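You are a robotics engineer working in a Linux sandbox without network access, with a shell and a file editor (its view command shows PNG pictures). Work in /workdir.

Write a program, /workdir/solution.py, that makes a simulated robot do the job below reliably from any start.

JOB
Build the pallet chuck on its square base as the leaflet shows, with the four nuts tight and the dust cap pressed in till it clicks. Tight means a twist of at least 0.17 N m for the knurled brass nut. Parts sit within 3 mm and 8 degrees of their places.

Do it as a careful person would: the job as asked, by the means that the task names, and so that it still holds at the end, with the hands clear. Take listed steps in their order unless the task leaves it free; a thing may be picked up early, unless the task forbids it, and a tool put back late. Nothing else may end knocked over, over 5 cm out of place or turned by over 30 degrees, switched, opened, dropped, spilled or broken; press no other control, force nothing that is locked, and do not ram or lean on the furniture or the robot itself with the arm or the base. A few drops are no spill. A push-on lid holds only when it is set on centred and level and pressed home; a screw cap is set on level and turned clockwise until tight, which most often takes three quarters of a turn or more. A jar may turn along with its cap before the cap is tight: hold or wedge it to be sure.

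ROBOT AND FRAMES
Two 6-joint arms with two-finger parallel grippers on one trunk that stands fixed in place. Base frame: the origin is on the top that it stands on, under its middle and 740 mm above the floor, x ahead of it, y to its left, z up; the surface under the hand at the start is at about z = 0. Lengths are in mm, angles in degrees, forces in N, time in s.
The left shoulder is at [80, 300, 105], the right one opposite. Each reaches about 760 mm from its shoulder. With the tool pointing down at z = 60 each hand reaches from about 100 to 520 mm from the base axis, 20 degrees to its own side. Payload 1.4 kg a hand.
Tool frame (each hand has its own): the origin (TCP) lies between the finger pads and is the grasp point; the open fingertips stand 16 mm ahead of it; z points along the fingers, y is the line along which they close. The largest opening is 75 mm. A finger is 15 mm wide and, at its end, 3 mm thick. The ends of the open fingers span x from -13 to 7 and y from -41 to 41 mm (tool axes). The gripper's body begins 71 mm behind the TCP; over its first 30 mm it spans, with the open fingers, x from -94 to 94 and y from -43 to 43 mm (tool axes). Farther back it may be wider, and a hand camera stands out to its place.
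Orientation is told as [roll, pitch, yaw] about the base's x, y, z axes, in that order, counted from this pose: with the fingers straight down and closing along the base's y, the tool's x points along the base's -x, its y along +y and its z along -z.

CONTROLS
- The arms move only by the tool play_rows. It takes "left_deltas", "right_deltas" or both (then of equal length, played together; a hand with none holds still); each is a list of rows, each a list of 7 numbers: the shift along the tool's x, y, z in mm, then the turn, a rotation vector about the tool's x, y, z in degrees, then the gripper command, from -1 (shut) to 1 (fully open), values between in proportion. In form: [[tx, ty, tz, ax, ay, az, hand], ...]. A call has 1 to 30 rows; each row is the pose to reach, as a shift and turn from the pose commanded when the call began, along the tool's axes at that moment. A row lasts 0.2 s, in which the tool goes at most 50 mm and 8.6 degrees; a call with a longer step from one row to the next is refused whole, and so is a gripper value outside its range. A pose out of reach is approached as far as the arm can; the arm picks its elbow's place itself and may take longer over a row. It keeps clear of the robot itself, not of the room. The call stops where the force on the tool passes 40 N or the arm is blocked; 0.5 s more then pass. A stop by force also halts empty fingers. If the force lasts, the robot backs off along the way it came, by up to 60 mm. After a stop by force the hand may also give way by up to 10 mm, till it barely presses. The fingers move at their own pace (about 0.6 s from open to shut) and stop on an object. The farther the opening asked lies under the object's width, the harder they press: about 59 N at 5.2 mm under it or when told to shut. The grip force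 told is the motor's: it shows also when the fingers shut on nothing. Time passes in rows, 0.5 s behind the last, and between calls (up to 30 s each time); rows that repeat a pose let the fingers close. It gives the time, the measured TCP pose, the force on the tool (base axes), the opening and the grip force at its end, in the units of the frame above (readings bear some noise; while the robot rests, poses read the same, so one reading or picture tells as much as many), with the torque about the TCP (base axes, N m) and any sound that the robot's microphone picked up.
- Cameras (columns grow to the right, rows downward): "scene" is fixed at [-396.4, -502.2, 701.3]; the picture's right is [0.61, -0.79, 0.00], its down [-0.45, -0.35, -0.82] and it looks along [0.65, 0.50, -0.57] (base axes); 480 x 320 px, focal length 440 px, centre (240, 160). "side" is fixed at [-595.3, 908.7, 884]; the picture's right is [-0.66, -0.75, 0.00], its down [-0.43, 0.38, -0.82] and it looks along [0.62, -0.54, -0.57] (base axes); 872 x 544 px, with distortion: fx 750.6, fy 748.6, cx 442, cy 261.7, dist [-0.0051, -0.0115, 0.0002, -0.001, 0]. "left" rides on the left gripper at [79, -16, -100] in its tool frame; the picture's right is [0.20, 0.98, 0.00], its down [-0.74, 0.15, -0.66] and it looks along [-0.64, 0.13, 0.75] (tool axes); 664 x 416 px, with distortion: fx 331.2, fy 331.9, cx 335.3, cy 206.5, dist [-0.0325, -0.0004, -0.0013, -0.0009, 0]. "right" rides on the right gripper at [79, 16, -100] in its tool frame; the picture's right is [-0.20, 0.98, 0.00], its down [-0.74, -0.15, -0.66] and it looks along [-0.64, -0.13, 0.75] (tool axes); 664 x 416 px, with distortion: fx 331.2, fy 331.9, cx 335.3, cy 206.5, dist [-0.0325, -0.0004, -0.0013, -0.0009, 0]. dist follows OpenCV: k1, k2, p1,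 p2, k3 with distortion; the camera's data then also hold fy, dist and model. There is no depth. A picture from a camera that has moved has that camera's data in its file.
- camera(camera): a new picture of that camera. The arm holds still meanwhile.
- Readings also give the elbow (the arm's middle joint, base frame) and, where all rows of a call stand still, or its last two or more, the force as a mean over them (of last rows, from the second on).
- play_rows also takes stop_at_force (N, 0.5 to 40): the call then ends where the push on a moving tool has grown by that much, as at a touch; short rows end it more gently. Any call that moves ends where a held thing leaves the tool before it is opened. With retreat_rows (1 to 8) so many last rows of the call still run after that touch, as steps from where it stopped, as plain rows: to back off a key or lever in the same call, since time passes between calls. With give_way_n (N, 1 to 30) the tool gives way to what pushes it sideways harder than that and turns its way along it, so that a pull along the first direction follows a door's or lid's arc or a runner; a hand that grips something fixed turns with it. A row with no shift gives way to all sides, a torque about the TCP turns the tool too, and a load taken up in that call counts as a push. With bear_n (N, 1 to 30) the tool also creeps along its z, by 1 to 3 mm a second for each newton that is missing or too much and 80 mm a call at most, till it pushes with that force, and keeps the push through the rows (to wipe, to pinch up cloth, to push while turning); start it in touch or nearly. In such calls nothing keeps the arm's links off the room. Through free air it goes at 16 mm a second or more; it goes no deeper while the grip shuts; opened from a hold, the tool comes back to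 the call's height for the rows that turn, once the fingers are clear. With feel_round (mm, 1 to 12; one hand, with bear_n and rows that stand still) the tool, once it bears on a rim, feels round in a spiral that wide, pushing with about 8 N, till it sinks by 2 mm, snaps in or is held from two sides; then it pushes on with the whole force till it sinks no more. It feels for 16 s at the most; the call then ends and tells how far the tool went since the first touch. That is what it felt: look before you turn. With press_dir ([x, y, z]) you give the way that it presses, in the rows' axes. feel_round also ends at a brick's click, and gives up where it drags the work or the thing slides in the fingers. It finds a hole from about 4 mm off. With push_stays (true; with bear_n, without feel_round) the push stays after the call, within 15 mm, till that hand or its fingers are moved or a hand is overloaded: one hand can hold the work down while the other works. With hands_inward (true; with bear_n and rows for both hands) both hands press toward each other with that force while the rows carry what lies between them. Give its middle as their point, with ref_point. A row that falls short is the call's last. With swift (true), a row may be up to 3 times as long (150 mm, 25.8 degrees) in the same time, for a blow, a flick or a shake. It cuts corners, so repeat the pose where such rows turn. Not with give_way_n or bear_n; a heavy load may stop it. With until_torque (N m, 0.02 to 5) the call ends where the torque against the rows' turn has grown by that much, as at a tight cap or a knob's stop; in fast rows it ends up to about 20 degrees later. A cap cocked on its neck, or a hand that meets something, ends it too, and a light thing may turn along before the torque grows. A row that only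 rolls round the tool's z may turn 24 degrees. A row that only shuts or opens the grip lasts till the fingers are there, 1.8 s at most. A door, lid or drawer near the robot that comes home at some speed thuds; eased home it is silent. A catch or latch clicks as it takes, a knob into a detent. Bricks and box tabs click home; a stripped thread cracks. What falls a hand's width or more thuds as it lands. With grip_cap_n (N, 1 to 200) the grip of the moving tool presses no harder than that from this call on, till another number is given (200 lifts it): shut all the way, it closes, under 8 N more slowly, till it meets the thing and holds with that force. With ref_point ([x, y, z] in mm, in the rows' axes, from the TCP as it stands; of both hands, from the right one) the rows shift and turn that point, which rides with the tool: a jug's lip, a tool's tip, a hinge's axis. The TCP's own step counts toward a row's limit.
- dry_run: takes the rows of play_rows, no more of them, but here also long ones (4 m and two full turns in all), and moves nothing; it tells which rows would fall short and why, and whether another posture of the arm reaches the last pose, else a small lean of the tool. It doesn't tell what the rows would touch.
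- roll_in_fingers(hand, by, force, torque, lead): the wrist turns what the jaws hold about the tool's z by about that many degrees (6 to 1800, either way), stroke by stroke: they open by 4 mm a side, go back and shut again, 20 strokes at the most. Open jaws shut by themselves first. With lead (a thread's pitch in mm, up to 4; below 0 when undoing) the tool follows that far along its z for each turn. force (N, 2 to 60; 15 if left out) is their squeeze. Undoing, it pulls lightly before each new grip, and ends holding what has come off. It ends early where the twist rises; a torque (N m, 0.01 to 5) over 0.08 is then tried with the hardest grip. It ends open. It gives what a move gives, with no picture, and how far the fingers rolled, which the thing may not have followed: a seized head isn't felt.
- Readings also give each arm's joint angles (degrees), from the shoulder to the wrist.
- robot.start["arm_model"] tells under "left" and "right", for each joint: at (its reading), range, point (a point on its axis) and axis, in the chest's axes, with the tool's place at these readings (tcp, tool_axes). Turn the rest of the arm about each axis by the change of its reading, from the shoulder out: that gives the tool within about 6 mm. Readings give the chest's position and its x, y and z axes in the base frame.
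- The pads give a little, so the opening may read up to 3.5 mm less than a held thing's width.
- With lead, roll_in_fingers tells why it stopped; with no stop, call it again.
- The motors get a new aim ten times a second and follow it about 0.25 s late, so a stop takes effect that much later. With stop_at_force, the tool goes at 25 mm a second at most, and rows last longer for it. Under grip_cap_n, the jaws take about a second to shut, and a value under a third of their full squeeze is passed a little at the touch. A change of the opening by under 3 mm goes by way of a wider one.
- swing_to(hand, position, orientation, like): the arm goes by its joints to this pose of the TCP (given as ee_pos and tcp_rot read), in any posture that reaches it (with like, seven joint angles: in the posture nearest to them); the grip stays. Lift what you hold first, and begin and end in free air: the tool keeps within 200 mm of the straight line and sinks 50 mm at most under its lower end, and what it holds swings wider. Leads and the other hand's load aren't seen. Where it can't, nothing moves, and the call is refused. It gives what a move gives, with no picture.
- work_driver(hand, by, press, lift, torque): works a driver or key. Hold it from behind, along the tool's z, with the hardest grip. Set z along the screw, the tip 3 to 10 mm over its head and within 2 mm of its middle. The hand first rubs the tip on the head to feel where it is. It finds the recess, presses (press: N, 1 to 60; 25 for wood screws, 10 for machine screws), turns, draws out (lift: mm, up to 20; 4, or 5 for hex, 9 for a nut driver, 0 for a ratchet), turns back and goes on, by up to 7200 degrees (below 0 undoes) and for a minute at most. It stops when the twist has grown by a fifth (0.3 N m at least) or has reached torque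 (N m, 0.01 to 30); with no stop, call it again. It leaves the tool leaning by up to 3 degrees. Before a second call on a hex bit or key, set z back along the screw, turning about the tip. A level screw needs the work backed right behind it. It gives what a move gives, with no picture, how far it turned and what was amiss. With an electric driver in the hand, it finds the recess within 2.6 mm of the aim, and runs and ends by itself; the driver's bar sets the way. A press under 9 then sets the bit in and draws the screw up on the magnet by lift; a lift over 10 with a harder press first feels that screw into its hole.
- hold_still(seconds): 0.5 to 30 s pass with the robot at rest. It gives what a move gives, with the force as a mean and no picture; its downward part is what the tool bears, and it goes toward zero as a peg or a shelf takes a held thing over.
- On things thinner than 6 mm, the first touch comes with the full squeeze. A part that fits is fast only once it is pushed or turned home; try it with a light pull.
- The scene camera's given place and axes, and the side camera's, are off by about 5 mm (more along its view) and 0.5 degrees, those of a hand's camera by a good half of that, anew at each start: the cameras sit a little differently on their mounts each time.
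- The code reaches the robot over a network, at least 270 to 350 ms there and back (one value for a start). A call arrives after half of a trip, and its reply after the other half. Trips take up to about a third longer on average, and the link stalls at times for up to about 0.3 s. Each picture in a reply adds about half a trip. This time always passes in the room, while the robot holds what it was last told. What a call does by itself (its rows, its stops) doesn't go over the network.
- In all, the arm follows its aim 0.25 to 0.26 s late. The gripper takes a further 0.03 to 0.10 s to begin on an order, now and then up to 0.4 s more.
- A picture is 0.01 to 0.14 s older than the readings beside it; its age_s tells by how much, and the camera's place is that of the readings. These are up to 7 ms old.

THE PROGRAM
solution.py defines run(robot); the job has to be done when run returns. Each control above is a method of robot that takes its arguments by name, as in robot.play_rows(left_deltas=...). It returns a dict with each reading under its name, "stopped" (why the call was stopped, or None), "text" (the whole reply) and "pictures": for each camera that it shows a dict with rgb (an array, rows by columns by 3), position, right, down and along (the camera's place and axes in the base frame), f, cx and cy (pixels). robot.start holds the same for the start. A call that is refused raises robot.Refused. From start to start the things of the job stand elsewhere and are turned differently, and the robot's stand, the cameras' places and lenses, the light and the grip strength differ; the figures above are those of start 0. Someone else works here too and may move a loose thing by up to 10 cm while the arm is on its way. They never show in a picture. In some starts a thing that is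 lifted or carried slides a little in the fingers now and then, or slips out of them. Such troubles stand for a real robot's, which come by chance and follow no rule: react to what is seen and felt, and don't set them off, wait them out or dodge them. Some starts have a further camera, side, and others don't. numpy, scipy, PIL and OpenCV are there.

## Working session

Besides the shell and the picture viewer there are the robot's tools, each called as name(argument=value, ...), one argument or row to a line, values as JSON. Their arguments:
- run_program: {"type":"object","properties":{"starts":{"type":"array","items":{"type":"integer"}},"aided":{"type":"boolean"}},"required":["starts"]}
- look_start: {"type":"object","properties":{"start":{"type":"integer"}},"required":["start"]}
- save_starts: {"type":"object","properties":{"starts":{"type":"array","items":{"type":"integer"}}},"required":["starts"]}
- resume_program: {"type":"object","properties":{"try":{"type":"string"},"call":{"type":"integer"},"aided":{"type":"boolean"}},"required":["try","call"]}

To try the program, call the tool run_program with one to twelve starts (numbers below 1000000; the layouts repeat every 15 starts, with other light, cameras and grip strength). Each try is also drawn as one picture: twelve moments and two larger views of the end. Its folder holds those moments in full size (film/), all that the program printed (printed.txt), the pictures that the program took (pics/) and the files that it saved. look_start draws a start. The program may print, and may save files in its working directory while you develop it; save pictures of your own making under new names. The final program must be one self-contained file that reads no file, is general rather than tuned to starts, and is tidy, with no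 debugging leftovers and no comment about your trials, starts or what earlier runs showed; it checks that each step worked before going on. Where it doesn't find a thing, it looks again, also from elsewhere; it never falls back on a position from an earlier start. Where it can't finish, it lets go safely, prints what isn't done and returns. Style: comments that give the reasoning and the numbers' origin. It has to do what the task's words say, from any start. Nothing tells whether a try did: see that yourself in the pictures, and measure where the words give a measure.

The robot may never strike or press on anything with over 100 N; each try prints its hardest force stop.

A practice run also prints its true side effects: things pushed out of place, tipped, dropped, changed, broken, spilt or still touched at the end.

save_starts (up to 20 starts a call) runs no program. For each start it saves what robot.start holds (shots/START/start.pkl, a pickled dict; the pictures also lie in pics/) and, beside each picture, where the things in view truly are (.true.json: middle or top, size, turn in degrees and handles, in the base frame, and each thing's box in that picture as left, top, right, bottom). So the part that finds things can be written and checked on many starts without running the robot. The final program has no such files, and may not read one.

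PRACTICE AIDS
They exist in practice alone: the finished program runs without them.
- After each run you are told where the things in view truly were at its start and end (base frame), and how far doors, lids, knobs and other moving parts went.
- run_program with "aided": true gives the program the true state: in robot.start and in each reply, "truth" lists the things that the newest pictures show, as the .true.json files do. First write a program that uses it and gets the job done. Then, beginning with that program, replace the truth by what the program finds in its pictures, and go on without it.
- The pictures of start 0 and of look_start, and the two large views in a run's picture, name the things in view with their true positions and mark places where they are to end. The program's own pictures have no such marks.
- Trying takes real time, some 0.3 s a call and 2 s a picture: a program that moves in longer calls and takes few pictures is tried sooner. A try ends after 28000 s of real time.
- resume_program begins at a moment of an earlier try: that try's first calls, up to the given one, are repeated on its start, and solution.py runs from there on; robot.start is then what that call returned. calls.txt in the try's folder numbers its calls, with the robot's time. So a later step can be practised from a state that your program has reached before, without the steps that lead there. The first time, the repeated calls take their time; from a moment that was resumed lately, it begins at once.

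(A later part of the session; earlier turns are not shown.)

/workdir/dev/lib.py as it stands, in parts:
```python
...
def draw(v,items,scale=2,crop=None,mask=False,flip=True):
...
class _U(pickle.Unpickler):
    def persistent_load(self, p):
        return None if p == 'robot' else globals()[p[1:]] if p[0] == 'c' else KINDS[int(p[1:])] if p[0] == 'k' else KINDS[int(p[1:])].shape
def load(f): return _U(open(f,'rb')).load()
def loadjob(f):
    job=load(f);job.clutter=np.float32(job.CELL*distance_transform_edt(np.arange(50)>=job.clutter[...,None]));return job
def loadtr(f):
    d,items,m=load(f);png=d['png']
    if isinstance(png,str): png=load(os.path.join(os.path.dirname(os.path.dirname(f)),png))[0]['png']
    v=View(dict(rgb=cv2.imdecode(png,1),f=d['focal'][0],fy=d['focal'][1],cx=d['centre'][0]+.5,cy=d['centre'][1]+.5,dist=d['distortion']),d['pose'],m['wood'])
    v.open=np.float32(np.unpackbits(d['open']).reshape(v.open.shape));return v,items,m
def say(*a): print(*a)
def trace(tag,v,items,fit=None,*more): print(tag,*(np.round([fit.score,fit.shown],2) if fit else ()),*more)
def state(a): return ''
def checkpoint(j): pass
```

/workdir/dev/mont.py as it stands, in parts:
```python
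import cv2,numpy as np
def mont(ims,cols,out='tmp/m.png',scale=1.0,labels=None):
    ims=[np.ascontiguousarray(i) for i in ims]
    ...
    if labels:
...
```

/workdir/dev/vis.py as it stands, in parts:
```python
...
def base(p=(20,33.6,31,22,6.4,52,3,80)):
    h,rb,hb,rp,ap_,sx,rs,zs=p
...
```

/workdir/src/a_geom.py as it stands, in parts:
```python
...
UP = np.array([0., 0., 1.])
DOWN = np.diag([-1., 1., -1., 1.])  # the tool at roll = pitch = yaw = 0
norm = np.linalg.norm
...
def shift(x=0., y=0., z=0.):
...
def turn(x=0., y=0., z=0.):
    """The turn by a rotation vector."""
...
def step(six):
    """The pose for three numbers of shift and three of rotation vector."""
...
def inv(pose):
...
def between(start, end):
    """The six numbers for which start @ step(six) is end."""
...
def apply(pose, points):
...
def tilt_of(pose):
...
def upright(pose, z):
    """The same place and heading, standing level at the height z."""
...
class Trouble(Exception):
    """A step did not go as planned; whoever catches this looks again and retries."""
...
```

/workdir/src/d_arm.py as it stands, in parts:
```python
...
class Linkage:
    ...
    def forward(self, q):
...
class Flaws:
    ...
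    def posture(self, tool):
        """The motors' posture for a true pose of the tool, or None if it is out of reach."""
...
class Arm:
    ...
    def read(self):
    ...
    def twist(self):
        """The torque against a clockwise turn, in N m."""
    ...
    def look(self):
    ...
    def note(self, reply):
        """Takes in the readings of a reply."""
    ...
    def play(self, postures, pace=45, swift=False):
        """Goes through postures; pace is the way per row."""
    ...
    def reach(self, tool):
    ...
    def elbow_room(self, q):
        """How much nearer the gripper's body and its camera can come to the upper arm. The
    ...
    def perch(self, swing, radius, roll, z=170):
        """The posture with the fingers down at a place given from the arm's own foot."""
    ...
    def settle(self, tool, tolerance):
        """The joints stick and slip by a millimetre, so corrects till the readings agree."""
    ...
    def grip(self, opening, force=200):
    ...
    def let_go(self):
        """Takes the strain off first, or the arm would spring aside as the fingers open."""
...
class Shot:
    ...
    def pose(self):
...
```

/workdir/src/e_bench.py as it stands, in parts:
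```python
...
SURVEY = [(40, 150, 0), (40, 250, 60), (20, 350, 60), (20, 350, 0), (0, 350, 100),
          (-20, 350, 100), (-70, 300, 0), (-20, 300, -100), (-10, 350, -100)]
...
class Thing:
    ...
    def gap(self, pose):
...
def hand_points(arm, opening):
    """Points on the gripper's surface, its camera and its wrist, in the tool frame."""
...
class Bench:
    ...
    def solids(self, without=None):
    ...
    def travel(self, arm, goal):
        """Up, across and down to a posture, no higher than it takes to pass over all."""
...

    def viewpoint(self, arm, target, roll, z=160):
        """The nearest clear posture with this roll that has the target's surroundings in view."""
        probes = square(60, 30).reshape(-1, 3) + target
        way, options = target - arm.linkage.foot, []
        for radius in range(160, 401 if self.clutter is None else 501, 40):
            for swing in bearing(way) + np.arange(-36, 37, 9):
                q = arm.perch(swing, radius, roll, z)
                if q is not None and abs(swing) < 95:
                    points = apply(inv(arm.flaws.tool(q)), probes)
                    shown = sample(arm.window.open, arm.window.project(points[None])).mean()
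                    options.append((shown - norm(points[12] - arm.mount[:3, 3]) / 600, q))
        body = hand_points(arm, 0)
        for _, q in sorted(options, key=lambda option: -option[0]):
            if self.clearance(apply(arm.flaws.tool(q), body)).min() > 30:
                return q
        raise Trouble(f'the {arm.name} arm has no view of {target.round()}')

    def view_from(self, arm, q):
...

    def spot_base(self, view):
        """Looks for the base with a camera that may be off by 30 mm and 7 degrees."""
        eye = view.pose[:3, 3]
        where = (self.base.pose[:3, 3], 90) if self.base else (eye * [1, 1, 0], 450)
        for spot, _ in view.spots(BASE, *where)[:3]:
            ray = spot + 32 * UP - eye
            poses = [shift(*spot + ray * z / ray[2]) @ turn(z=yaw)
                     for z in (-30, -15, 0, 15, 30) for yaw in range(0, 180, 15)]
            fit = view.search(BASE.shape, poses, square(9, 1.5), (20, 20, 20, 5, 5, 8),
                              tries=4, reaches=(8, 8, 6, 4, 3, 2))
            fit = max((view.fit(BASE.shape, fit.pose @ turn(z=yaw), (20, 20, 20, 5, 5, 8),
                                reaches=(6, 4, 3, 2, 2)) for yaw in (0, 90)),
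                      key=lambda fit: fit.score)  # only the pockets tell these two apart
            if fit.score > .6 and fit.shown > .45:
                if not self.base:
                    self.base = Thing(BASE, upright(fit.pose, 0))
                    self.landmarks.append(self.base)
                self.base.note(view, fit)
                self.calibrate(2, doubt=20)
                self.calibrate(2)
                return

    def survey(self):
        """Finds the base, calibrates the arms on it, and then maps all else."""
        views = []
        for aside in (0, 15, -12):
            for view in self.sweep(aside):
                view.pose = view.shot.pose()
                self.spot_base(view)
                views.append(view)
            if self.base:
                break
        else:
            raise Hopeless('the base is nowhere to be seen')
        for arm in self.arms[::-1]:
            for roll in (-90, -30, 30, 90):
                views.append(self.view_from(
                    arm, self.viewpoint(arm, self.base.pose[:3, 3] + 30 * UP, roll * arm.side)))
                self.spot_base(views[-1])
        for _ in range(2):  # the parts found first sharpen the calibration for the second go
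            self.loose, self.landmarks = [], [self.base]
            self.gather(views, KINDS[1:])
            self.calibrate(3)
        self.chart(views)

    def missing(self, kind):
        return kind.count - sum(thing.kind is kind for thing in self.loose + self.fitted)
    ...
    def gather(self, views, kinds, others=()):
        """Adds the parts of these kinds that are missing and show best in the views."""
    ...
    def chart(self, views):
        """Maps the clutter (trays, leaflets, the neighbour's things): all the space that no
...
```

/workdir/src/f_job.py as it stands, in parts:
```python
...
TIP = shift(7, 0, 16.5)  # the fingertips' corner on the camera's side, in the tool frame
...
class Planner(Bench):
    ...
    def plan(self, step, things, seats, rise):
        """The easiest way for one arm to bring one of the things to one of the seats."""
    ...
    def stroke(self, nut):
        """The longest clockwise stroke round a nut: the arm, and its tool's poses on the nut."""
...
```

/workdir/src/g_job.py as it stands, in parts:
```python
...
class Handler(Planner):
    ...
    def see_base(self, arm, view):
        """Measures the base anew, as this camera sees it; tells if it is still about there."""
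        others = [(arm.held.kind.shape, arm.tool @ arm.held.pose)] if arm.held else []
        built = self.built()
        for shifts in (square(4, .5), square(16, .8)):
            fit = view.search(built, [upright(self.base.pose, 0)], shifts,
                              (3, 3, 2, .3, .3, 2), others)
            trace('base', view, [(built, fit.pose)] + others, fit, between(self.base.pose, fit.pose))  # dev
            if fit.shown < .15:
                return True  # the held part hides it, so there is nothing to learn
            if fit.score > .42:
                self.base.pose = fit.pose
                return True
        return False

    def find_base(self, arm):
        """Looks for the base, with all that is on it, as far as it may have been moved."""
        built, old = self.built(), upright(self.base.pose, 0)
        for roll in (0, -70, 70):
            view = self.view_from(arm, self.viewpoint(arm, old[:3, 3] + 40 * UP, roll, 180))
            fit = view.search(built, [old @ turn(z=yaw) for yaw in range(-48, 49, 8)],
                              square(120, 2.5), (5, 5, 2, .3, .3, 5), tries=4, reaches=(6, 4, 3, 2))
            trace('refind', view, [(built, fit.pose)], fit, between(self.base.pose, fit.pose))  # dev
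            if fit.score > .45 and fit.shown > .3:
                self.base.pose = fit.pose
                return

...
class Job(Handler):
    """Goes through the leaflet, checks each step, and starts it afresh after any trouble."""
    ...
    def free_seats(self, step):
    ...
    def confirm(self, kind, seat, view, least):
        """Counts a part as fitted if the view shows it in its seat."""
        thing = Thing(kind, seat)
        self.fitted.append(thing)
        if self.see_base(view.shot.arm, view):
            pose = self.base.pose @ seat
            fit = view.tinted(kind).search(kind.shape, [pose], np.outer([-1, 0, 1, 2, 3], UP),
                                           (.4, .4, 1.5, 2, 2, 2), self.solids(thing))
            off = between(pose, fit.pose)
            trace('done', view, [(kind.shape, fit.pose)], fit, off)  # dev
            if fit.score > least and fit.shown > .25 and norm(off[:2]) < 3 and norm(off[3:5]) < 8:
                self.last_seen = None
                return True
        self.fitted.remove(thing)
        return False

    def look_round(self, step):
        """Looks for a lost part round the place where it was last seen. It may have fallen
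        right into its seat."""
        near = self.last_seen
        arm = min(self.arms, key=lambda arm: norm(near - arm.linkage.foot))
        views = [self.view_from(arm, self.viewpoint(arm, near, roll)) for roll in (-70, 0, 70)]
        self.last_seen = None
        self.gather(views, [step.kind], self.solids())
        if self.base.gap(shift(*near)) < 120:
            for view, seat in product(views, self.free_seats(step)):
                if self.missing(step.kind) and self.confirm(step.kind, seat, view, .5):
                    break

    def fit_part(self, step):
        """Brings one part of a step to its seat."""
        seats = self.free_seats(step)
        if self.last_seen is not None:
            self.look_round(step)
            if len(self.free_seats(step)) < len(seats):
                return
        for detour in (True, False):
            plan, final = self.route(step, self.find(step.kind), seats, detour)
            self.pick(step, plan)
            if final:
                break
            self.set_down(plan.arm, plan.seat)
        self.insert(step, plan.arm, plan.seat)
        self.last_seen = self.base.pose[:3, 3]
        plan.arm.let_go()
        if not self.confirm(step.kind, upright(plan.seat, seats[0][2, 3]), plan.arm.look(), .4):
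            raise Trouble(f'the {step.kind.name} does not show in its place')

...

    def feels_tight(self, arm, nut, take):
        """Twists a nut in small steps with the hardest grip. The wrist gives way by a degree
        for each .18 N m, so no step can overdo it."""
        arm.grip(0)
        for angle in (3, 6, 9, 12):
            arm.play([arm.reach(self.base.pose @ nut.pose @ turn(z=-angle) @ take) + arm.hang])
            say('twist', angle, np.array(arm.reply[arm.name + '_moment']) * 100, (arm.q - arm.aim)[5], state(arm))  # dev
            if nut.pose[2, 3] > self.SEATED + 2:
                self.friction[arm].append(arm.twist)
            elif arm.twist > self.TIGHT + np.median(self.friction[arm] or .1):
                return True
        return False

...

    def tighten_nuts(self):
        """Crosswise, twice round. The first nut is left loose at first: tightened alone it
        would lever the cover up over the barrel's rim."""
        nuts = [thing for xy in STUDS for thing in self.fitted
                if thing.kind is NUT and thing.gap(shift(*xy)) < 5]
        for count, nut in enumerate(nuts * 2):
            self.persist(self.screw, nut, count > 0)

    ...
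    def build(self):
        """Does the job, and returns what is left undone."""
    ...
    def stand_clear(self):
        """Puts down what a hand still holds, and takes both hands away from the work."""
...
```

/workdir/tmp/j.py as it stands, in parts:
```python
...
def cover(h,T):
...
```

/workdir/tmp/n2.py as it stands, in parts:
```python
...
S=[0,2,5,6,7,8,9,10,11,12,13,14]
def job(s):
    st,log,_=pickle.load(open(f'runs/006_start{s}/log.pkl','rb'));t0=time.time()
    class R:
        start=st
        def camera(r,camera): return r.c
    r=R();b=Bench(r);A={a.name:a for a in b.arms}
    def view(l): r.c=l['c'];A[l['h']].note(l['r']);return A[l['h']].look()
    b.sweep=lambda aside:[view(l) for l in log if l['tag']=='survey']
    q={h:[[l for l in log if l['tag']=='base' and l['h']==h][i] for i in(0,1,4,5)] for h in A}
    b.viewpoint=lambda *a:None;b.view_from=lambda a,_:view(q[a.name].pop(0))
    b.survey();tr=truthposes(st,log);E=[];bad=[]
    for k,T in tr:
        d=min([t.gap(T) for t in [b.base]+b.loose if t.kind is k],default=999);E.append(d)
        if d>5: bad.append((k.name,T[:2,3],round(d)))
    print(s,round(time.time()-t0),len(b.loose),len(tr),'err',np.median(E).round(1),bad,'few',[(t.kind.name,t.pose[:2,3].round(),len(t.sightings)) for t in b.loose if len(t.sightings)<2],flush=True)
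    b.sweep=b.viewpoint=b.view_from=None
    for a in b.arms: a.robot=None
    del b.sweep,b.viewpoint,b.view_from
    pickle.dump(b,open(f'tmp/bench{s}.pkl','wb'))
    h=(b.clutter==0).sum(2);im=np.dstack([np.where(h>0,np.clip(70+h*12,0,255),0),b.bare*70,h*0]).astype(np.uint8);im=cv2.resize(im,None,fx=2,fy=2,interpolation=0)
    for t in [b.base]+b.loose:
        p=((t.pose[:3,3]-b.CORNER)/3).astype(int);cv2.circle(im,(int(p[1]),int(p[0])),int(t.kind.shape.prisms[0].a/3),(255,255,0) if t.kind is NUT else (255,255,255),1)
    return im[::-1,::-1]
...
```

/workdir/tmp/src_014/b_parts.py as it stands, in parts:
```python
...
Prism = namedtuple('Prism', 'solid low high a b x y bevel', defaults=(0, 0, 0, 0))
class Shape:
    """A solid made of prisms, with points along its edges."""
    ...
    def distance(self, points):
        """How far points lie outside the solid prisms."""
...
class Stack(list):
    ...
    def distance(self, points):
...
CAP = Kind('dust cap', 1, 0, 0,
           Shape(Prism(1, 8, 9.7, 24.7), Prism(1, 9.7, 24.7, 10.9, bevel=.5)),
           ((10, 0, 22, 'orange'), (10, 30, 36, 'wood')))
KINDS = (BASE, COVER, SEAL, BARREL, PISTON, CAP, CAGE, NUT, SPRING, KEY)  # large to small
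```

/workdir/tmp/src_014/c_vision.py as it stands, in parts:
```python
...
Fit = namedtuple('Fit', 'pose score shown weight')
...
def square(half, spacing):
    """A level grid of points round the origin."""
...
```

```bash
cd /workdir; cat > dev/ed.py <<'E'
def sub(f,a,b,n=1):
    f='/workdir/'+f;s=open(f).read(); assert s.count(a)>=1,(f,a); assert n==0 or s.count(a)==1,('many',f,a); open(f,'w').write(s.replace(a,b))
def cut(f,a,b,new):
    f='/workdir/'+f;s=open(f).read();i=s.index(a);j=s.index(b,i+1) if b else len(s);open(f,'w').write(s[:i]+new+s[j:])
E
python - <<'E'
exec(open('dev/ed.py').read())
f='src/e_bench.py'
cut(f,"        raise Trouble(f'the {arm.name} arm has no view","    def spot_base",'''        return None

    def tour(self, arm, postures):
        """A picture from each of the postures that the arm can get to."""
        for q in postures:
            arm.asked = 0 if arm.held else 2  # shut fingers hide the least
            try:
                self.travel(arm, q)
            except Trouble as trouble:
                if arm.held:
                    raise
                print(f'Leaving out a view: {trouble}.')
                say('SKIP', trouble, q)  # dev
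            else:
                yield arm.look()

    def circle(self, arm, target, rolls):
        return self.tour(arm, (self.viewpoint(arm, target, roll * arm.side) for roll in rolls))

    def sweep(self, aside=0):
        """Pictures of the whole top; aside shifts all views, to see it from elsewhere."""
        return [view for arm in self.arms for view in self.tour(arm, [
            arm.perch((swing + aside) * arm.side, radius, roll * arm.side)
            for swing, radius, roll in SURVEY])]

''')
sub(f,"""            for roll in (-90, -30, 30, 90):
                views.append(self.view_from(
                    arm, self.viewpoint(arm, self.base.pose[:3, 3] + 30 * UP, roll * arm.side)))
                self.spot_base(views[-1])
""","""            for view in self.circle(arm, self.base.pose[:3, 3] + 30 * UP, (-90, -30, 30, 90)):
                self.spot_base(view)
                views.append(view)
""")
sub(f,"def viewpoint(self, arm, target, roll, z=160):","def viewpoint(self, arm, target, roll):")
sub(f,"q = arm.perch(swing, radius, roll, z)","q = arm.perch(swing, radius, roll, 160)")
sub(f,"""        self.chart(views)
""","""        self.chart(views)
        say('SURVEY', [sum(s[0].arm is a for s in self.base.sightings) for a in self.arms], 'missing', [(k.name, self.missing(k)) for k in KINDS[1:] if self.missing(k)], [(t.kind.name[:3], *t.pose[:2, 3].round().astype(int), len(t.sightings)) for t in [self.base] + self.loose])  # dev
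""")
f='src/g_job.py'
sub(f,"""        for roll in (0, -70, 70):
            view = self.view_from(arm, self.viewpoint(arm, old[:3, 3] + 40 * UP, roll, 180))
""","""        for view in self.circle(arm, old[:3, 3] + 40 * UP, (0, -70, 70)):
""")
sub(f,"""        for shifts in (square(4, .5), square(16, .8)):
            fit = view.search(built, [upright(self.base.pose, 0)], shifts,
                              (3, 3, 2, .3, .3, 2), others)
""","""        for shifts, yaws in ((square(4, .5), [0]), (square(16, 1), range(-12, 13, 4))):
            fit = view.search(built, [upright(self.base.pose, 0) @ turn(z=yaw) for yaw in yaws],
                              shifts, (3, 3, 2, .3, .3, 2), others)
""")
cut(f,"        near = self.last_seen\n","    def fit_part",'''        near, self.last_seen = self.last_seen, None
        arm = min(self.arms, key=lambda arm: norm(near - arm.linkage.foot))
        views = list(self.circle(arm, near, (-70, 0, 70)))
        self.gather(views, [step.kind], self.solids())
        if self.missing(step.kind) and self.base.gap(shift(*near)) < 120:
            self.find_base(arm)
            for view, seat in product(views, self.free_seats(step)):
                if self.confirm(step.kind, seat, view, .5):
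                    break

''')
cut(f,"            fit = view.tinted(kind).search(kind.shape, [pose], np.outer","        self.fitted.remove",'''            proud = 8 if kind is CAP else 3  # the cap is yet to be pressed home
            fit = view.tinted(kind).search(kind.shape, [pose], np.outer(range(-1, proud), UP),
                                           (.4, .4, 1.5, 2, 2, 2), self.solids(thing))
            off = between(pose, fit.pose)
            trace('done', view, [(kind.shape, fit.pose)], fit, off)  # dev
            if fit.score > least and fit.shown > .25 and all(abs(off[:5]) < [3, 3, proud, 8, 8]):
                self.last_seen = None
                return True
''')
cut(f,"    def feels_tight","    def tighten_nuts",'''    def twist(self, arm, nut, take, limit):
        """Twists a nut with the hardest grip, up to a torque; returns the torques read. The
        wrist gives way by a degree for each .18 N m, so such small steps cannot overdo it."""
        arm.grip(0)
        torques = []
        for angle in (2.5, 5, 7.5, 10):
            arm.play([arm.reach(self.base.pose @ nut.pose @ turn(z=-angle) @ take)])
            say('twist', angle, np.array(arm.reply[arm.name + '_moment']) * 100, (arm.q - arm.aim)[5], state(arm))  # dev
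            torques.append(arm.twist)
            if arm.twist > limit:
                break
        return torques

    def screw(self, nut, tight):
        """Turns a nut down stroke by stroke, till it is tight or else just off the cover."""
        arm, takes = self.stroke(nut)
        say('STROKE', arm.name, len(takes), 180 - tilt_of(takes[0]))  # dev
        arm.asked, arm.force = 36, 200
        self.travel(arm, arm.reach(shift(z=20) @ self.base.pose @ nut.pose @ takes[0]))
        self.see_nut(arm, nut)
        arm.settle(self.base.pose @ nut.pose @ takes[0], 1.2)
        lead = (len(takes) - 1) * 12 / 360  # of a stroke; the thread's pitch is 1 mm
        stuck = False
        for count in range(int(10 / lead)):
            left = nut.pose[2, 3] - self.SEATED
            if not tight and left < (2 if stuck else lead + .1):
                break
            if left > 2 and count == 1:
                self.friction[arm] += self.twist(arm, nut, takes[0], .6)
            elif left < (2 if stuck or not count else .5):
                limit = self.TIGHT + np.median(self.friction[arm] or .1)
                if self.twist(arm, nut, takes[0], limit)[-1] > limit:
                    break
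            # A light grip slips before the nut is tight, so these strokes can be swift.
            there, back = ([arm.reach(shift(z=-press) @ self.base.pose @ nut.pose @ take)
                            for take in takes[:-1:2] + takes[-1:]] for press in (2, 0))
            arm.asked, arm.force = 0, 20
            arm.play([arm.aim] + there[1:], swift=True)
            say('stroke', np.array(arm.reply[arm.name + '_moment']) * 100, state(arm), arm.robot.time)  # dev
            arm.asked, arm.force = 36, 200
            arm.play([arm.aim] + back[-2::-1], swift=True)
            nut.pose = shift(z=-lead) @ nut.pose
            if count % 3 == 2 or left < 2:
                self.see_nut(arm, nut)
                stuck = nut.pose[2, 3] - self.SEATED > left - lead / 3
        else:
            raise Trouble('the nut does not get tight')
        arm.let_go()

''')
E
cat > dev/mock.py <<'E'
"""Offline run of the job's logic with perfect vision and following."""
exec(open('/workdir/dev/lib.py').read())
cv2.setNumThreads(1)
S=[int(x) for x in sys.argv[1:]] or [0,2,5,6,7,8,9,10,11,12,13,14]
def trace(*a): pass
def offset(*a): return ''
class V:
    def __init__(s,arm): s.shot=type('S',(),dict(arm=arm))
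    def tinted(s,k): return s
    def unblocked(s): return s
    def fit(s,shape,p,*a,**k): return Fit(p,.8,.8,None)
    def search(s,shape,ps,*a,**k): return Fit(ps[len(ps)//2] if len(ps)>5 else ps[0],.8,.8,None)
def one(s):
    global say
    out=[]
    def say(*a):
        if a[0]=='PLAN': out.append(f'{a[1][-4:]}:{a[5][0]}{a[2]:.0f}'+('' if a[4] else f'(RELAY {a[3]:.0f})')+(f'/{a[7]:.0f}' if a[7]>1 else '')+(f'@{a[6].round()}' if a[2]>20 else ''))
        if a[0]=='STROKE': out.append(f'S{a[1][0]}{a[2]}')
        if a[0] in('TROUBLE','SKIP'): out.append(f'!!{a[1]}')
    b=pickle.load(open(f'/workdir/tmp/bench{s}.pkl','rb'));job=Job.__new__(Job);job.__dict__=b.__dict__
    job.__dict__.update(active=job.arms[0],last_seen=None,shunned=[],troubles=0,friction={a:[] for a in job.arms},survey=lambda:None,ghosts=[])
    for t in job.loose: t.rests=t.kind.rests
    class R:
        time=0;n=0;width=0
        class Refused(Exception): pass
        def play_rows(r,grip_cap_n,swift,**k):
            (h,rows),=k.items();h=h[:-7];r.n+=1;prev=np.eye(4)
            for row in rows:
                d=between(prev,step(row[:6]));prev=step(row[:6])
                assert norm(d[:3])<=(150 if swift else 50) and norm(d[3:])<=(25.8 if swift else 8.6) and -1<=row[6]<=1,d
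            r.time+=.2*len(rows)+.85;T=cmd[h]=cmd[h]@prev;w=(rows[-1][6]+1)*37.5
            nut=getattr(r,'nut',None)
            return {h+'_ee_pos':T[:3,3],h+'_tcp_rot':Rotation.from_matrix((T@DOWN)[:3,:3]).as_euler('xyz',degrees=True),h+'_gripper_width':w or r.width,'stopped':None,
                'text':'click' if job.fitted and job.fitted[-1].kind is CAP and T[2,3]<95 else '',h+'_wrist_force':[0,0,0],h+'_moment':[0,0,.5 if nut and nut.pose[2,3]<70.6 else .03]}
    r=R();cmd={}
    for a in job.arms:
        a.robot=r;a.clicked=False;a.aim=a.q=a.perch(35*a.side,190,0);cmd[a.name]=a.linkage.forward(a.aim);a.look=lambda a=a:V(a)
    pick=job.pick
    def p(step,plan): r.width=plan.width-1;pick(step,plan)
    def see_nut(arm,nut): r.nut=nut;nut.pose=upright(nut.pose,max(70.55,nut.pose[2,3]))
    job.pick=p;job.see_nut=see_nut;job.sweep=lambda a:[];t0=time.time()
    u=job.build();job.stand_clear()
    print(s,job.base.pose[:2,3].round(),u,r.n,'calls',round(r.time),'s; cpu',round(time.time()-t0),' '.join(out),'\n',flush=True)
if __name__=='__main__':
    from multiprocessing import Pool
    Pool(2).map(one,S,1)
E
export OMP_NUM_THREADS=1 OPENBLAS_NUM_THREADS=1; time python dev/mock.py 2>&1 | cut -c1-900 | tail -60
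```

```text
multiprocessing.pool.RemoteTraceback: 
"""
Traceback (most recent call last):
  File "/workdir/dev/mock.py", line 42, in one
    u=job.build();job.stand_clear()
                  ~~~~~~~~~~~~~~~^^
  File "/workdir/src/g_job.py", line 382, in stand_clear
    self.park(arm)
    ~~~~~~~~~^^^^^
  File "/workdir/src/e_bench.py", line 85, in park
    self.cross(arm, arm.perch(PARKED[0] * arm.side, *PARKED[1:]))
    ~~~~~~~~~~^^^^^^^^^^^^^^^^^^^^^^^^^^^^^^^^^^^^^^^^^^^^^^^^^^^
  File "/workdir/src/e_bench.py", line 112, in cross
    arm.play(up[1:] + up[1:][-1:] + down[-1:] + down[::-1] + [goal])
    ~~~~~~~~^^^^^^^^^^^^^^^^^^^^^^^^^^^^^^^^^^^^^^^^^^^^^^^^^^^^^^^^
  File "/workdir/src/d_arm.py", line 207, in play
    grip_cap_n=self.force, swift=swift)
               ^^^^^^^^^^
AttributeError: 'Arm' object has no attribute 'force'
"""

The above exception was the direct cause of the following exception:

Traceback (most recent call last):
  File "/workdir/dev/mock.py", line 46, in <module>
    Pool(2).map(one,S,1)
    ~~~~~~~~~~~^^^^^^^^^
AttributeError: 'Arm' object has no attribute 'force'
Giving up: a seal is nowhere to be seen.
Giving up: a seal is nowhere to be seen.
Giving up: a seal is nowhere to be seen.
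Giving up: a seal is nowhere to be seen.
Giving up: a seal is nowhere to be seen.
Giving up: a seal is nowhere to be seen.
Giving up: a seal is nowhere to be seen.
Giving up: a seal is nowhere to be seen.
Giving up: a seal is nowhere to be seen.
Giving up: a seal is nowhere to be seen.
Giving up: a seal is nowhere to be seen.
Giving up: a seal is nowhere to be seen.
real	0m2.152s
user	0m0.551s
sys	0m0.696s
```

```bash
cd /workdir; python - <<'E'
exec(open('dev/ed.py').read())
import shutil;shutil.copy('tmp/n2.py','dev/replay.py')
sub('dev/replay.py',"b.viewpoint=lambda *a:None;b.view_from=lambda a,_:view(q[a.name].pop(0))","b.circle=lambda a,*_:(view(l) for l in q[a.name])")
sub('dev/replay.py',"    b.sweep=b.viewpoint=b.view_from=None\n","")
sub('dev/replay.py',"del b.sweep,b.viewpoint,b.view_from","del b.sweep,b.circle")
sub('dev/replay.py',"def job(s):","def say(*a): pass\ndef job(s):")
sub('dev/replay.py',"len(tr),'err'","len(tr),[sum(x[0].arm is a for x in b.base.sightings) for a in b.arms],'err'")
sub('dev/mock.py',"for t in job.loose: t.rests=t.kind.rests","for t in job.loose+[job.base]: t.kind=[k for k in KINDS if k.name==t.kind.name][0]")
E
export OMP_NUM_THREADS=1 OPENBLAS_NUM_THREADS=1; time python dev/replay.py 2>&1 | tail -20; time python dev/mock.py 2>&1 | cut -c1-900 | tail -40
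```

```text
0 52 20 17 [6, 4] err 0.7 [] few []
2 55 20 16 [5, 4] err 1.2 [] few []
5 49 20 16 [8, 3] err 2.0 [] few []
6 51 20 16 [7, 3] err 0.5 [] few []
8 50 20 18 [6, 5] err 0.7 [] few []
7 60 20 16 [0, 5] err 1.4 [('spring', array([397.,  69.]), 8), ('spring', array([457.,  83.]), 8), ('spring', array([270.,  83.]), 129)] few []
10 51 20 17 [6, 3] err 0.8 [('key block', array([ 215., -107.]), 95)] few []
9 57 20 16 [2, 6] err 0.9 [] few []
12 56 20 17 [6, 4] err 0.8 [] few []
11 58 20 16 [2, 5] err 1.1 [] few []
13 57 20 17 [5, 4] err 1.0 [] few []
14 57 20 17 [5, 5] err 1.9 [] few []
0 [339.  98.] [] 471 calls 881 s; cpu 16 seal:l7 ring:l1 ring:l1 ring:l1 ring:l1 ring:l2 ring:l3/8 rrel:l1 ston:l15 cage:l5 over:r5/16 nut:l1 nut:l1 nut:l2 nut:l3/16 Sl21 Sl15 Sl21 Sl21 Sl21 Sl15 Sl21 Sl21 lock:l2 lock:l3/8 lock:l4/16 lock:l7/24  cap:r6/24 

2 [315.  74.] [] 479 calls 890 s; cpu 17 seal:l7 ring:l1 ring:l1 ring:l1 ring:l2 ring:l2 ring:r2/8 rrel:l2/8 ston:l15 cage:l6 over:r4/16 nut:l1 nut:r2/8 nut:l3/8 nut:l5/16 Sl21 Sl13 Sl20 Sl20 Sl21 Sl13 Sl20 Sl20 lock:r2/8 lock:r3/8 lock:l4/16 lock:l7  cap:l2/8 

5 [319. 136.] [] 472 calls 898 s; cpu 17 seal:l7 ring:l1 ring:l1 ring:l2 ring:l2 ring:l3 ring:r7/24 rrel:l1 ston:l21/24@[580. 430.] cage:l4 over:l2/8 nut:l0 nut:l1 nut:l1 nut:r3/16 Sl20 Sl20 Sl19 Sl20 Sl20 Sl20 Sl19 Sl20 lock:l3/8 lock:r3/16 lock:l6 lock:r10/32  cap:l6/24 

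6 [261.  97.] [] 483 calls 912 s; cpu 21 seal:l7 ring:l1 ring:l1 ring:l1 ring:l2/8 ring:l3/8 ring:l4/16 rrel:l1 ston:l18/16 cage:l4 over:l2/8 nut:l1 nut:r1 nut:r3/16 nut:r136(RELAY 382)@[ 136. -308.] nut:l1 Sl21 Sl20 Sl20 Sl21 Sl21 Sl20 Sl20 Sl21 lock:r2/8 lock:r3/8 lock:l5/16 lock:l12/32  cap:r4/16 

7 [ 410. -239.] [] 469 calls 866 s; cpu 13 seal:r7 ring:r1 ring:r2 ring:r4 ring:r7/24 ring:r11/32 ring:r7/24 rrel:r2 ston:r15 cage:r12/32 over:r1 nut:r1 nut:r1 nut:r2/8 nut:r2/8 Sr19 Sr21 Sr19 Sr21 Sr19 Sr21 Sr19 Sr21 lock:r1/8 lock:r2/8 lock:r2 lock:r2  cap:r1 

8 [373.  65.] [] 488 calls 900 s; cpu 16 seal:l7 ring:l1 ring:l1 ring:l2 ring:l2 ring:l4/16 ring:l6 rrel:l1 ston:l15 cage:l4 over:r4/16 nut:l1 nut:l1 nut:l2/8 nut:l4/16 Sl21 Sl11 Sl19 Sl20 Sl21 Sl11 Sl19 Sl20 lock:r3/8 lock:r4/16 lock:l6 lock:r7/24  cap:l2/8 

9 [ 341. -156.] [] 468 calls 876 s; cpu 19 seal:r9 ring:r1 ring:r1 ring:r1 ring:r1 ring:r2 ring:r10/32 rrel:r2/8 ston:l21/24@[457. 176.] cage:r5 over:r1 nut:r0 nut:r1 nut:r1 nut:r3/8 Sr21 Sr21 Sr17 Sr21 Sr21 Sr21 Sr17 Sr21 lock:r1 lock:r1/8 lock:r2/8 lock:r2/8  cap:r1 

10 [378. 151.] [] 482 calls 895 s; cpu 15 seal:l7 ring:l1 ring:l2 ring:l2 ring:l3 ring:l3/8 ring:l7 rrel:l1 ston:l15 cage:l6/8 over:l2/8 nut:l1 nut:l1 nut:l2 nut:l6/24 Sl21 Sl19 Sl20 Sl21 Sl21 Sl19 Sl20 Sl21 lock:l2 lock:l6/24 lock:l10/32 lock:r13(RELAY inf) lock:l3  cap:l2/8 

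Trying again: the right arm has no clear way.
Trying again: the right arm has no clear way.
Trying again: the right arm has no clear way.
Trying again: the right arm has no clear way.
Trying again: the right arm has no clear way.
Trying again: the right arm has no clear way.
Trying again: the right arm has no clear way.
Trying again: the right arm has no clear way.
Giving up: the right arm has no clear way.
11 [ 373. -174.] ['spring not fitted', 'barrel not fitted', 'piston not fitted', 'ball cage not fitted', 'cover not fitted', 'nut not fitted', 'key block not fitted', 'dust cap not fitted'] 65 calls 112 s; cpu 13 seal:r13/24 ring:r1 ring:r1 ring:r2 ring:r2 !!the right arm has no clear way ring:r3 !!the right arm has no clear way ring:r3 !!the right arm has no clear way ring:r3 !!the right arm has no clear way ring:r3 !!the right arm has no clear way ring:r3 !!the right arm has no clear way ring:r3 !!the right arm has no clear way ring:r3 !!the right arm has no clear way ring:r3 !!the right arm has no clear way 

12 [211. 113.] [] 468 calls 885 s; cpu 21 seal:l7 ring:l1 ring:l1 ring:l1 ring:l1 ring:r2 ring:l26@[123. 372.] rrel:l1 ston:l14 cage:l4 over:l2/8 nut:l1 nut:l1 nut:r1 nut:r2/8 Sl21 Sl21 Sl21 Sl21 Sl21 Sl21 Sl21 Sl21 lock:l1 lock:r2 lock:r4/16 lock:r8/16  cap:l2/8 

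13 [334.  12.] [] 482 calls 939 s; cpu 16 seal:l7 ring:l1 ring:l1 ring:r1 ring:r2 ring:l3/8 ring:l4/8 rrel:l2/8 ston:l15 cage:l6/8 over:r2/8 nut:r1 nut:l1 nut:r2/8 nut:l2/8 Sl21 Sr15 Sl19 Sr20 Sl21 Sr15 Sl19 Sr20 lock:r3/8 lock:r7/24 lock:r7/16 lock:r7/24  cap:r3 

14 [347. -57.] [] 531 calls 995 s; cpu 20 seal:l10/16 ring:r1 ring:r1 ring:r2 ring:l2/8 ring:r2/8 ring:r4/16 rrel:l4/16 ston:l18/16 cage:l7/16 over:r2/8 nut:r1 nut:r1/8 nut:r2/8 nut:r3/16 Sl15 Sr13 Sl11 Sr20 Sl15 Sr13 Sl11 Sr20 lock:r1/8 lock:r3/8 lock:r9/24 lock:r128(RELAY 249)@[ 133. -347.] lock:r3/16  cap:r3/8 

real	5m28.243s
user	10m44.465s
sys	0m3.391s

real	1m49.954s
user	3m21.930s
sys	0m0.542s
```

View /workdir/tmp/m.png

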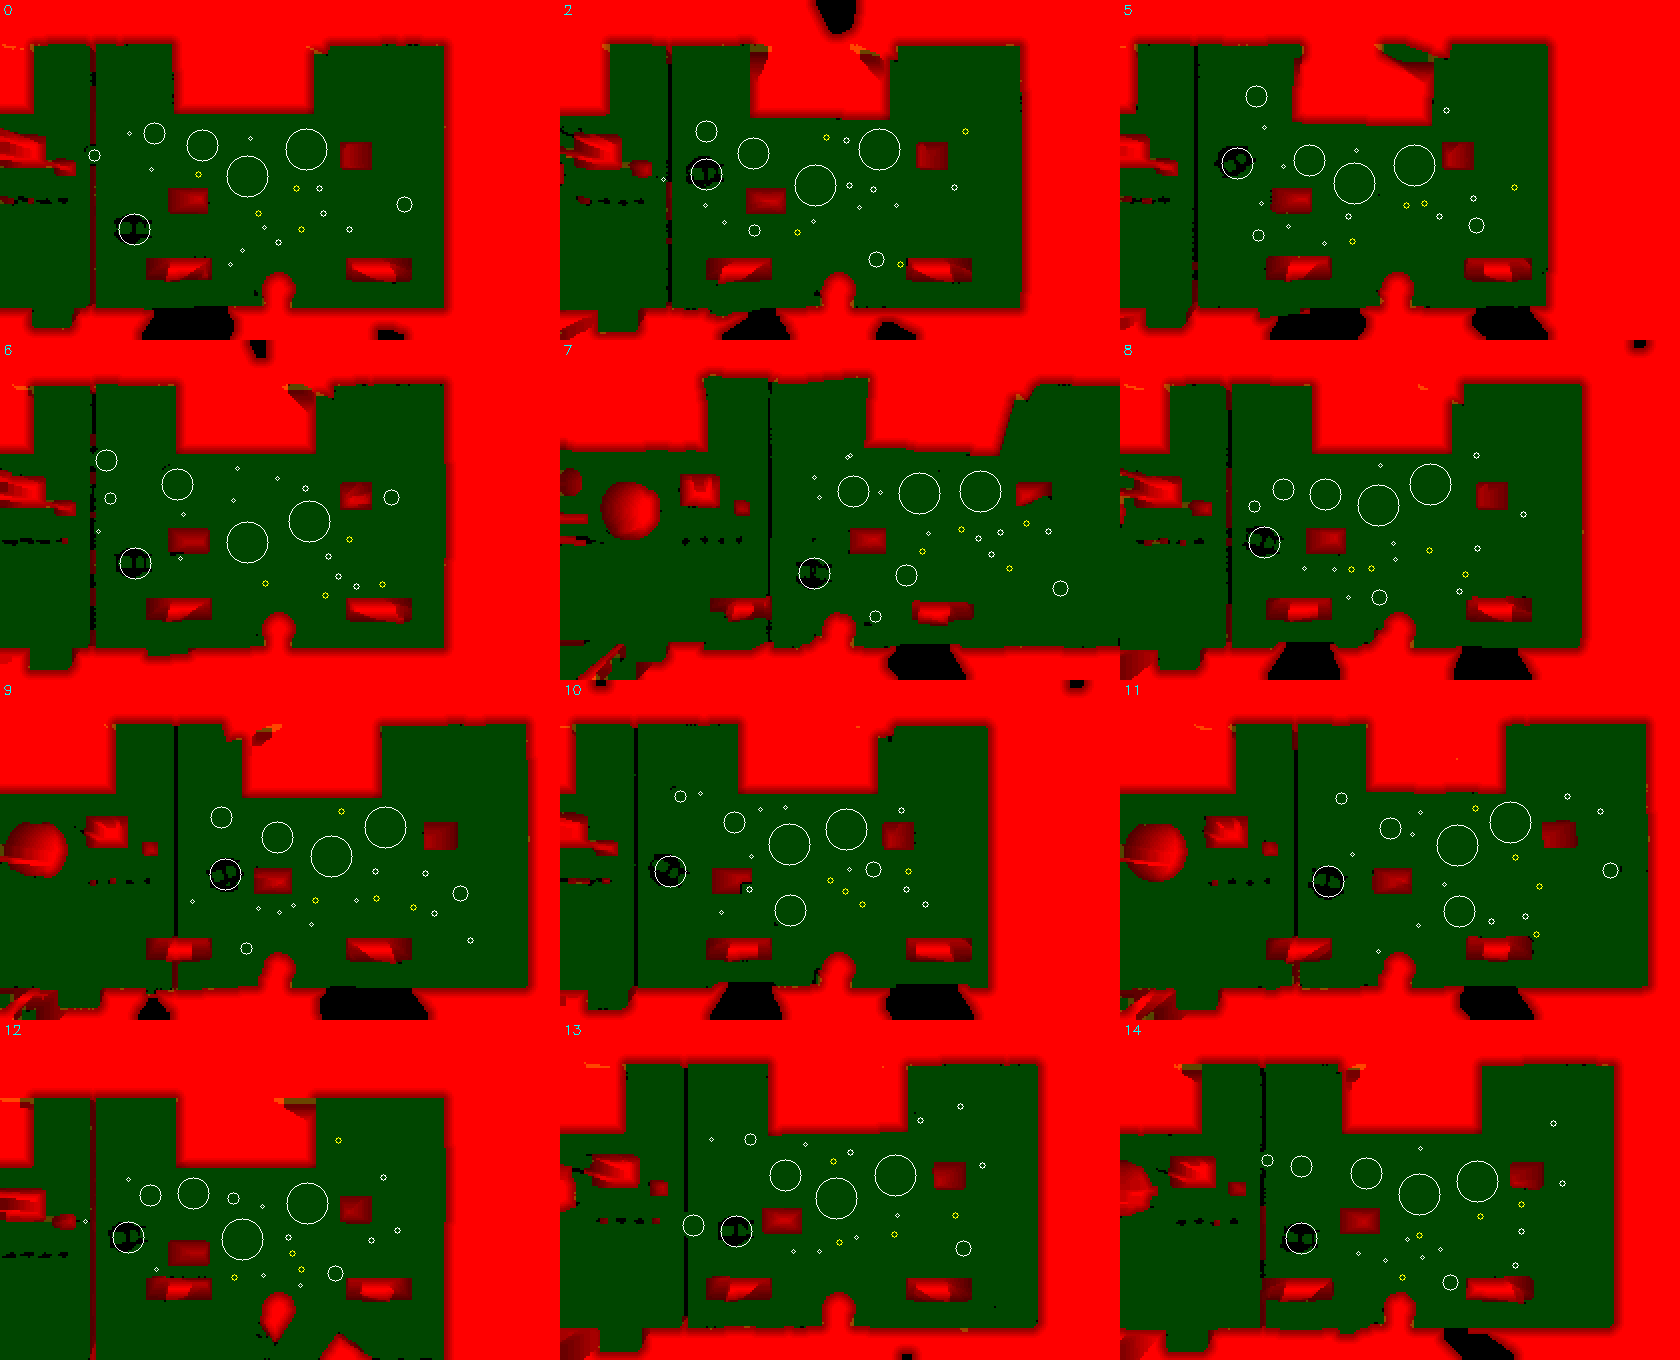

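```bash
cd /workdir; cat > tmp/f1.py <<'E'
exec(open('dev/lib.py').read())
ims=[]
for s in (6,):
    st,log,_=pickle.load(open(f'runs/006_start{s}/log.pkl','rb'));b=pickle.load(open(f'tmp/bench{s}.pkl','rb'));A={a.name:a for a in b.arms}
    class R:
        def camera(r,camera): return r.c
    r=R()
    L=[l for l in log if l['tag']=='survey']
    for i in (6,8,10,12,13,16):
        l=L[i];a=A[l['h']];a.robot=r;r.c=l['c'];a.note(l['r']);v=a.look()
        sh=Shape(Prism(1,0,38,36,100),Prism(1,38,140,45));T=shift(60,-300,0)
        ims.append(draw(v,[(sh,T)],2,crop=520))
mont(ims,3)
E
python tmp/f1.py
```

```text
(no output)
```

View /workdir/tmp/m.png

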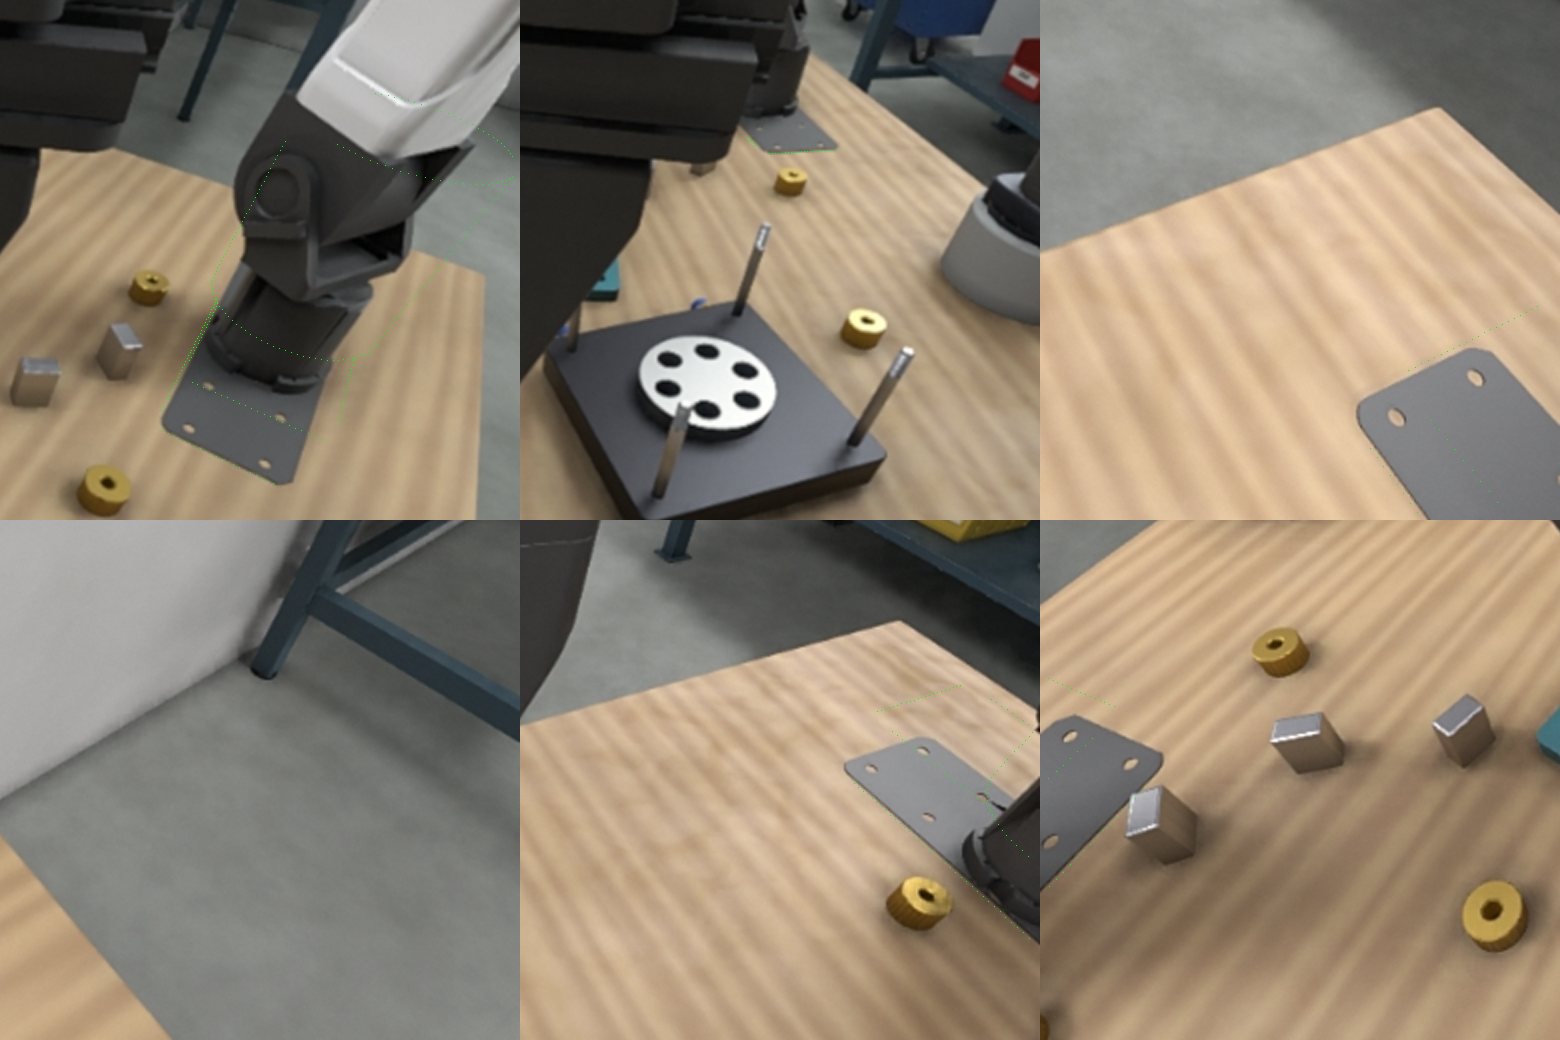

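View /workdir/start0/pics/000_side.png

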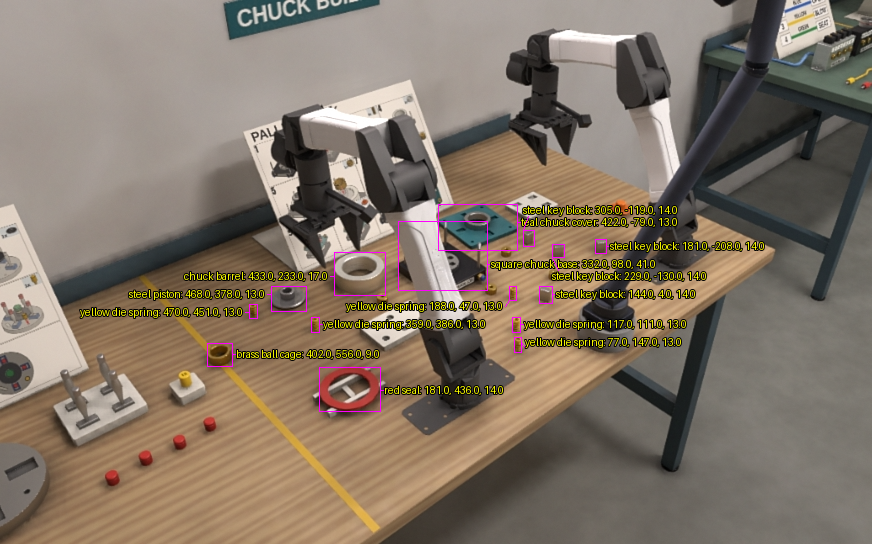

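```bash
cd /workdir; cat > tmp/f2.py <<'E'
exec(open('dev/lib.py').read())
b=pickle.load(open('tmp/bench6.pkl','rb'))
FX=Shape(Prism(1, 0, 75, 48), Prism(1, 0, 600, 30),*(Prism(1, 0, 140, 39, 0, 60, y) for y in (300, -300)))
for xy,low in (((136,-308),2),((133,-347),11),((123,372),13),((167,-292),11),((75,-410),2)):
  for a in b.arms:
    res=[];body=hand_points(a,30);far=body[:,2]<-15
    for lean in (0,-12,12):
     for tilt in range(-40,49,8):
      for yaw in range(0,360,10):
        T=shift(*xy,low)@turn(z=yaw)@turn(x=lean)@shift(-6,0,0)@turn(y=-tilt)@DOWN@inv(TIP)
        q,h=a.flaws.posture(T),a.flaws.posture(shift(z=30)@T)
        if q is None or h is None: continue
        P=apply(T,body);g=FX.distance(P).min();e=min(a.elbow_room(q),a.elbow_room(h));z=P[far,2].min()
        res.append((round(min(g,e+10,z)),lean,tilt,yaw,round(g),round(e),round(z),q.round()))
    for L in (0,1): print(xy,a.name,max([r for r in res if bool(r[1])==L],key=first,default=None))
E
python tmp/f2.py
```

```text
(136, -308) left (-2, 0, 48, 240, -2, 145, 6, array([-76.,  56., -36., -59., -30., -35.]))
(136, -308) left (10, -12, 40, 270, 10, 128, 23, array([-78.,  57., -41., -55., -16.,  -4.]))
(136, -308) right (8, 0, -32, 310, 17, -2, 9, array([-33.,   8.,  50., -25.,   7., -16.]))
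(136, -308) right (11, -12, -24, 330, 19, 2, 11, array([-11.,   4.,  49., -24.,  -5., -24.]))
(133, -347) left (-9, 0, 48, 260, -9, 111, 15, array([-81.,  60., -44., -63., -13., -16.]))
(133, -347) left (1, -12, 48, 270, 1, 113, 14, array([-79.,  60., -43., -64., -15.,  -1.]))
(133, -347) right (14, 0, -32, 280, 26, 4, 18, array([-60.,   7.,  47., -23.,   8., -19.]))
(133, -347) right (20, -12, -24, 300, 31, 11, 20, array([-39.,   4.,  46., -22.,  -4., -26.]))
(123, 372) left (13, 0, -32, 100, 38, 3, 20, array([ 77.,   6.,  48., -23.,  -9.,  17.]))
(123, 372) left (22, 12, -24, 80, 43, 12, 22, array([ 56.,   4.,  46., -21.,   3.,  24.]))
(123, 372) right None
(123, 372) right (-19, 12, 48, 80, -19, 67, 17, array([ 82.,  64., -51., -62.,   6., -13.]))
(167, -292) left (19, 0, 40, 270, 19, 167, 34, array([-78.,  51., -32., -59.,  -6., -12.]))
(167, -292) left (32, -12, 40, 270, 43, 140, 32, array([-74.,  55., -38., -55., -18.,  -7.]))
(167, -292) right (25, 0, -24, 320, 35, 18, 25, array([-18.,   3.,  46., -25.,   7., -22.]))
(167, -292) right (26, -12, -16, 320, 52, 17, 26, array([ -7.,  -0.,  46., -24.,  -3., -37.]))
(75, -410) left None
(75, -410) left None
(75, -410) right (21, 0, -16, 240, 25, 11, 23, array([-97.,  -5.,  50., -29.,   3., -24.]))
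(75, -410) right (21, -12, -8, 250, 33, 11, 23, array([-80.,  -7.,  50., -29.,  -9., -33.]))
```

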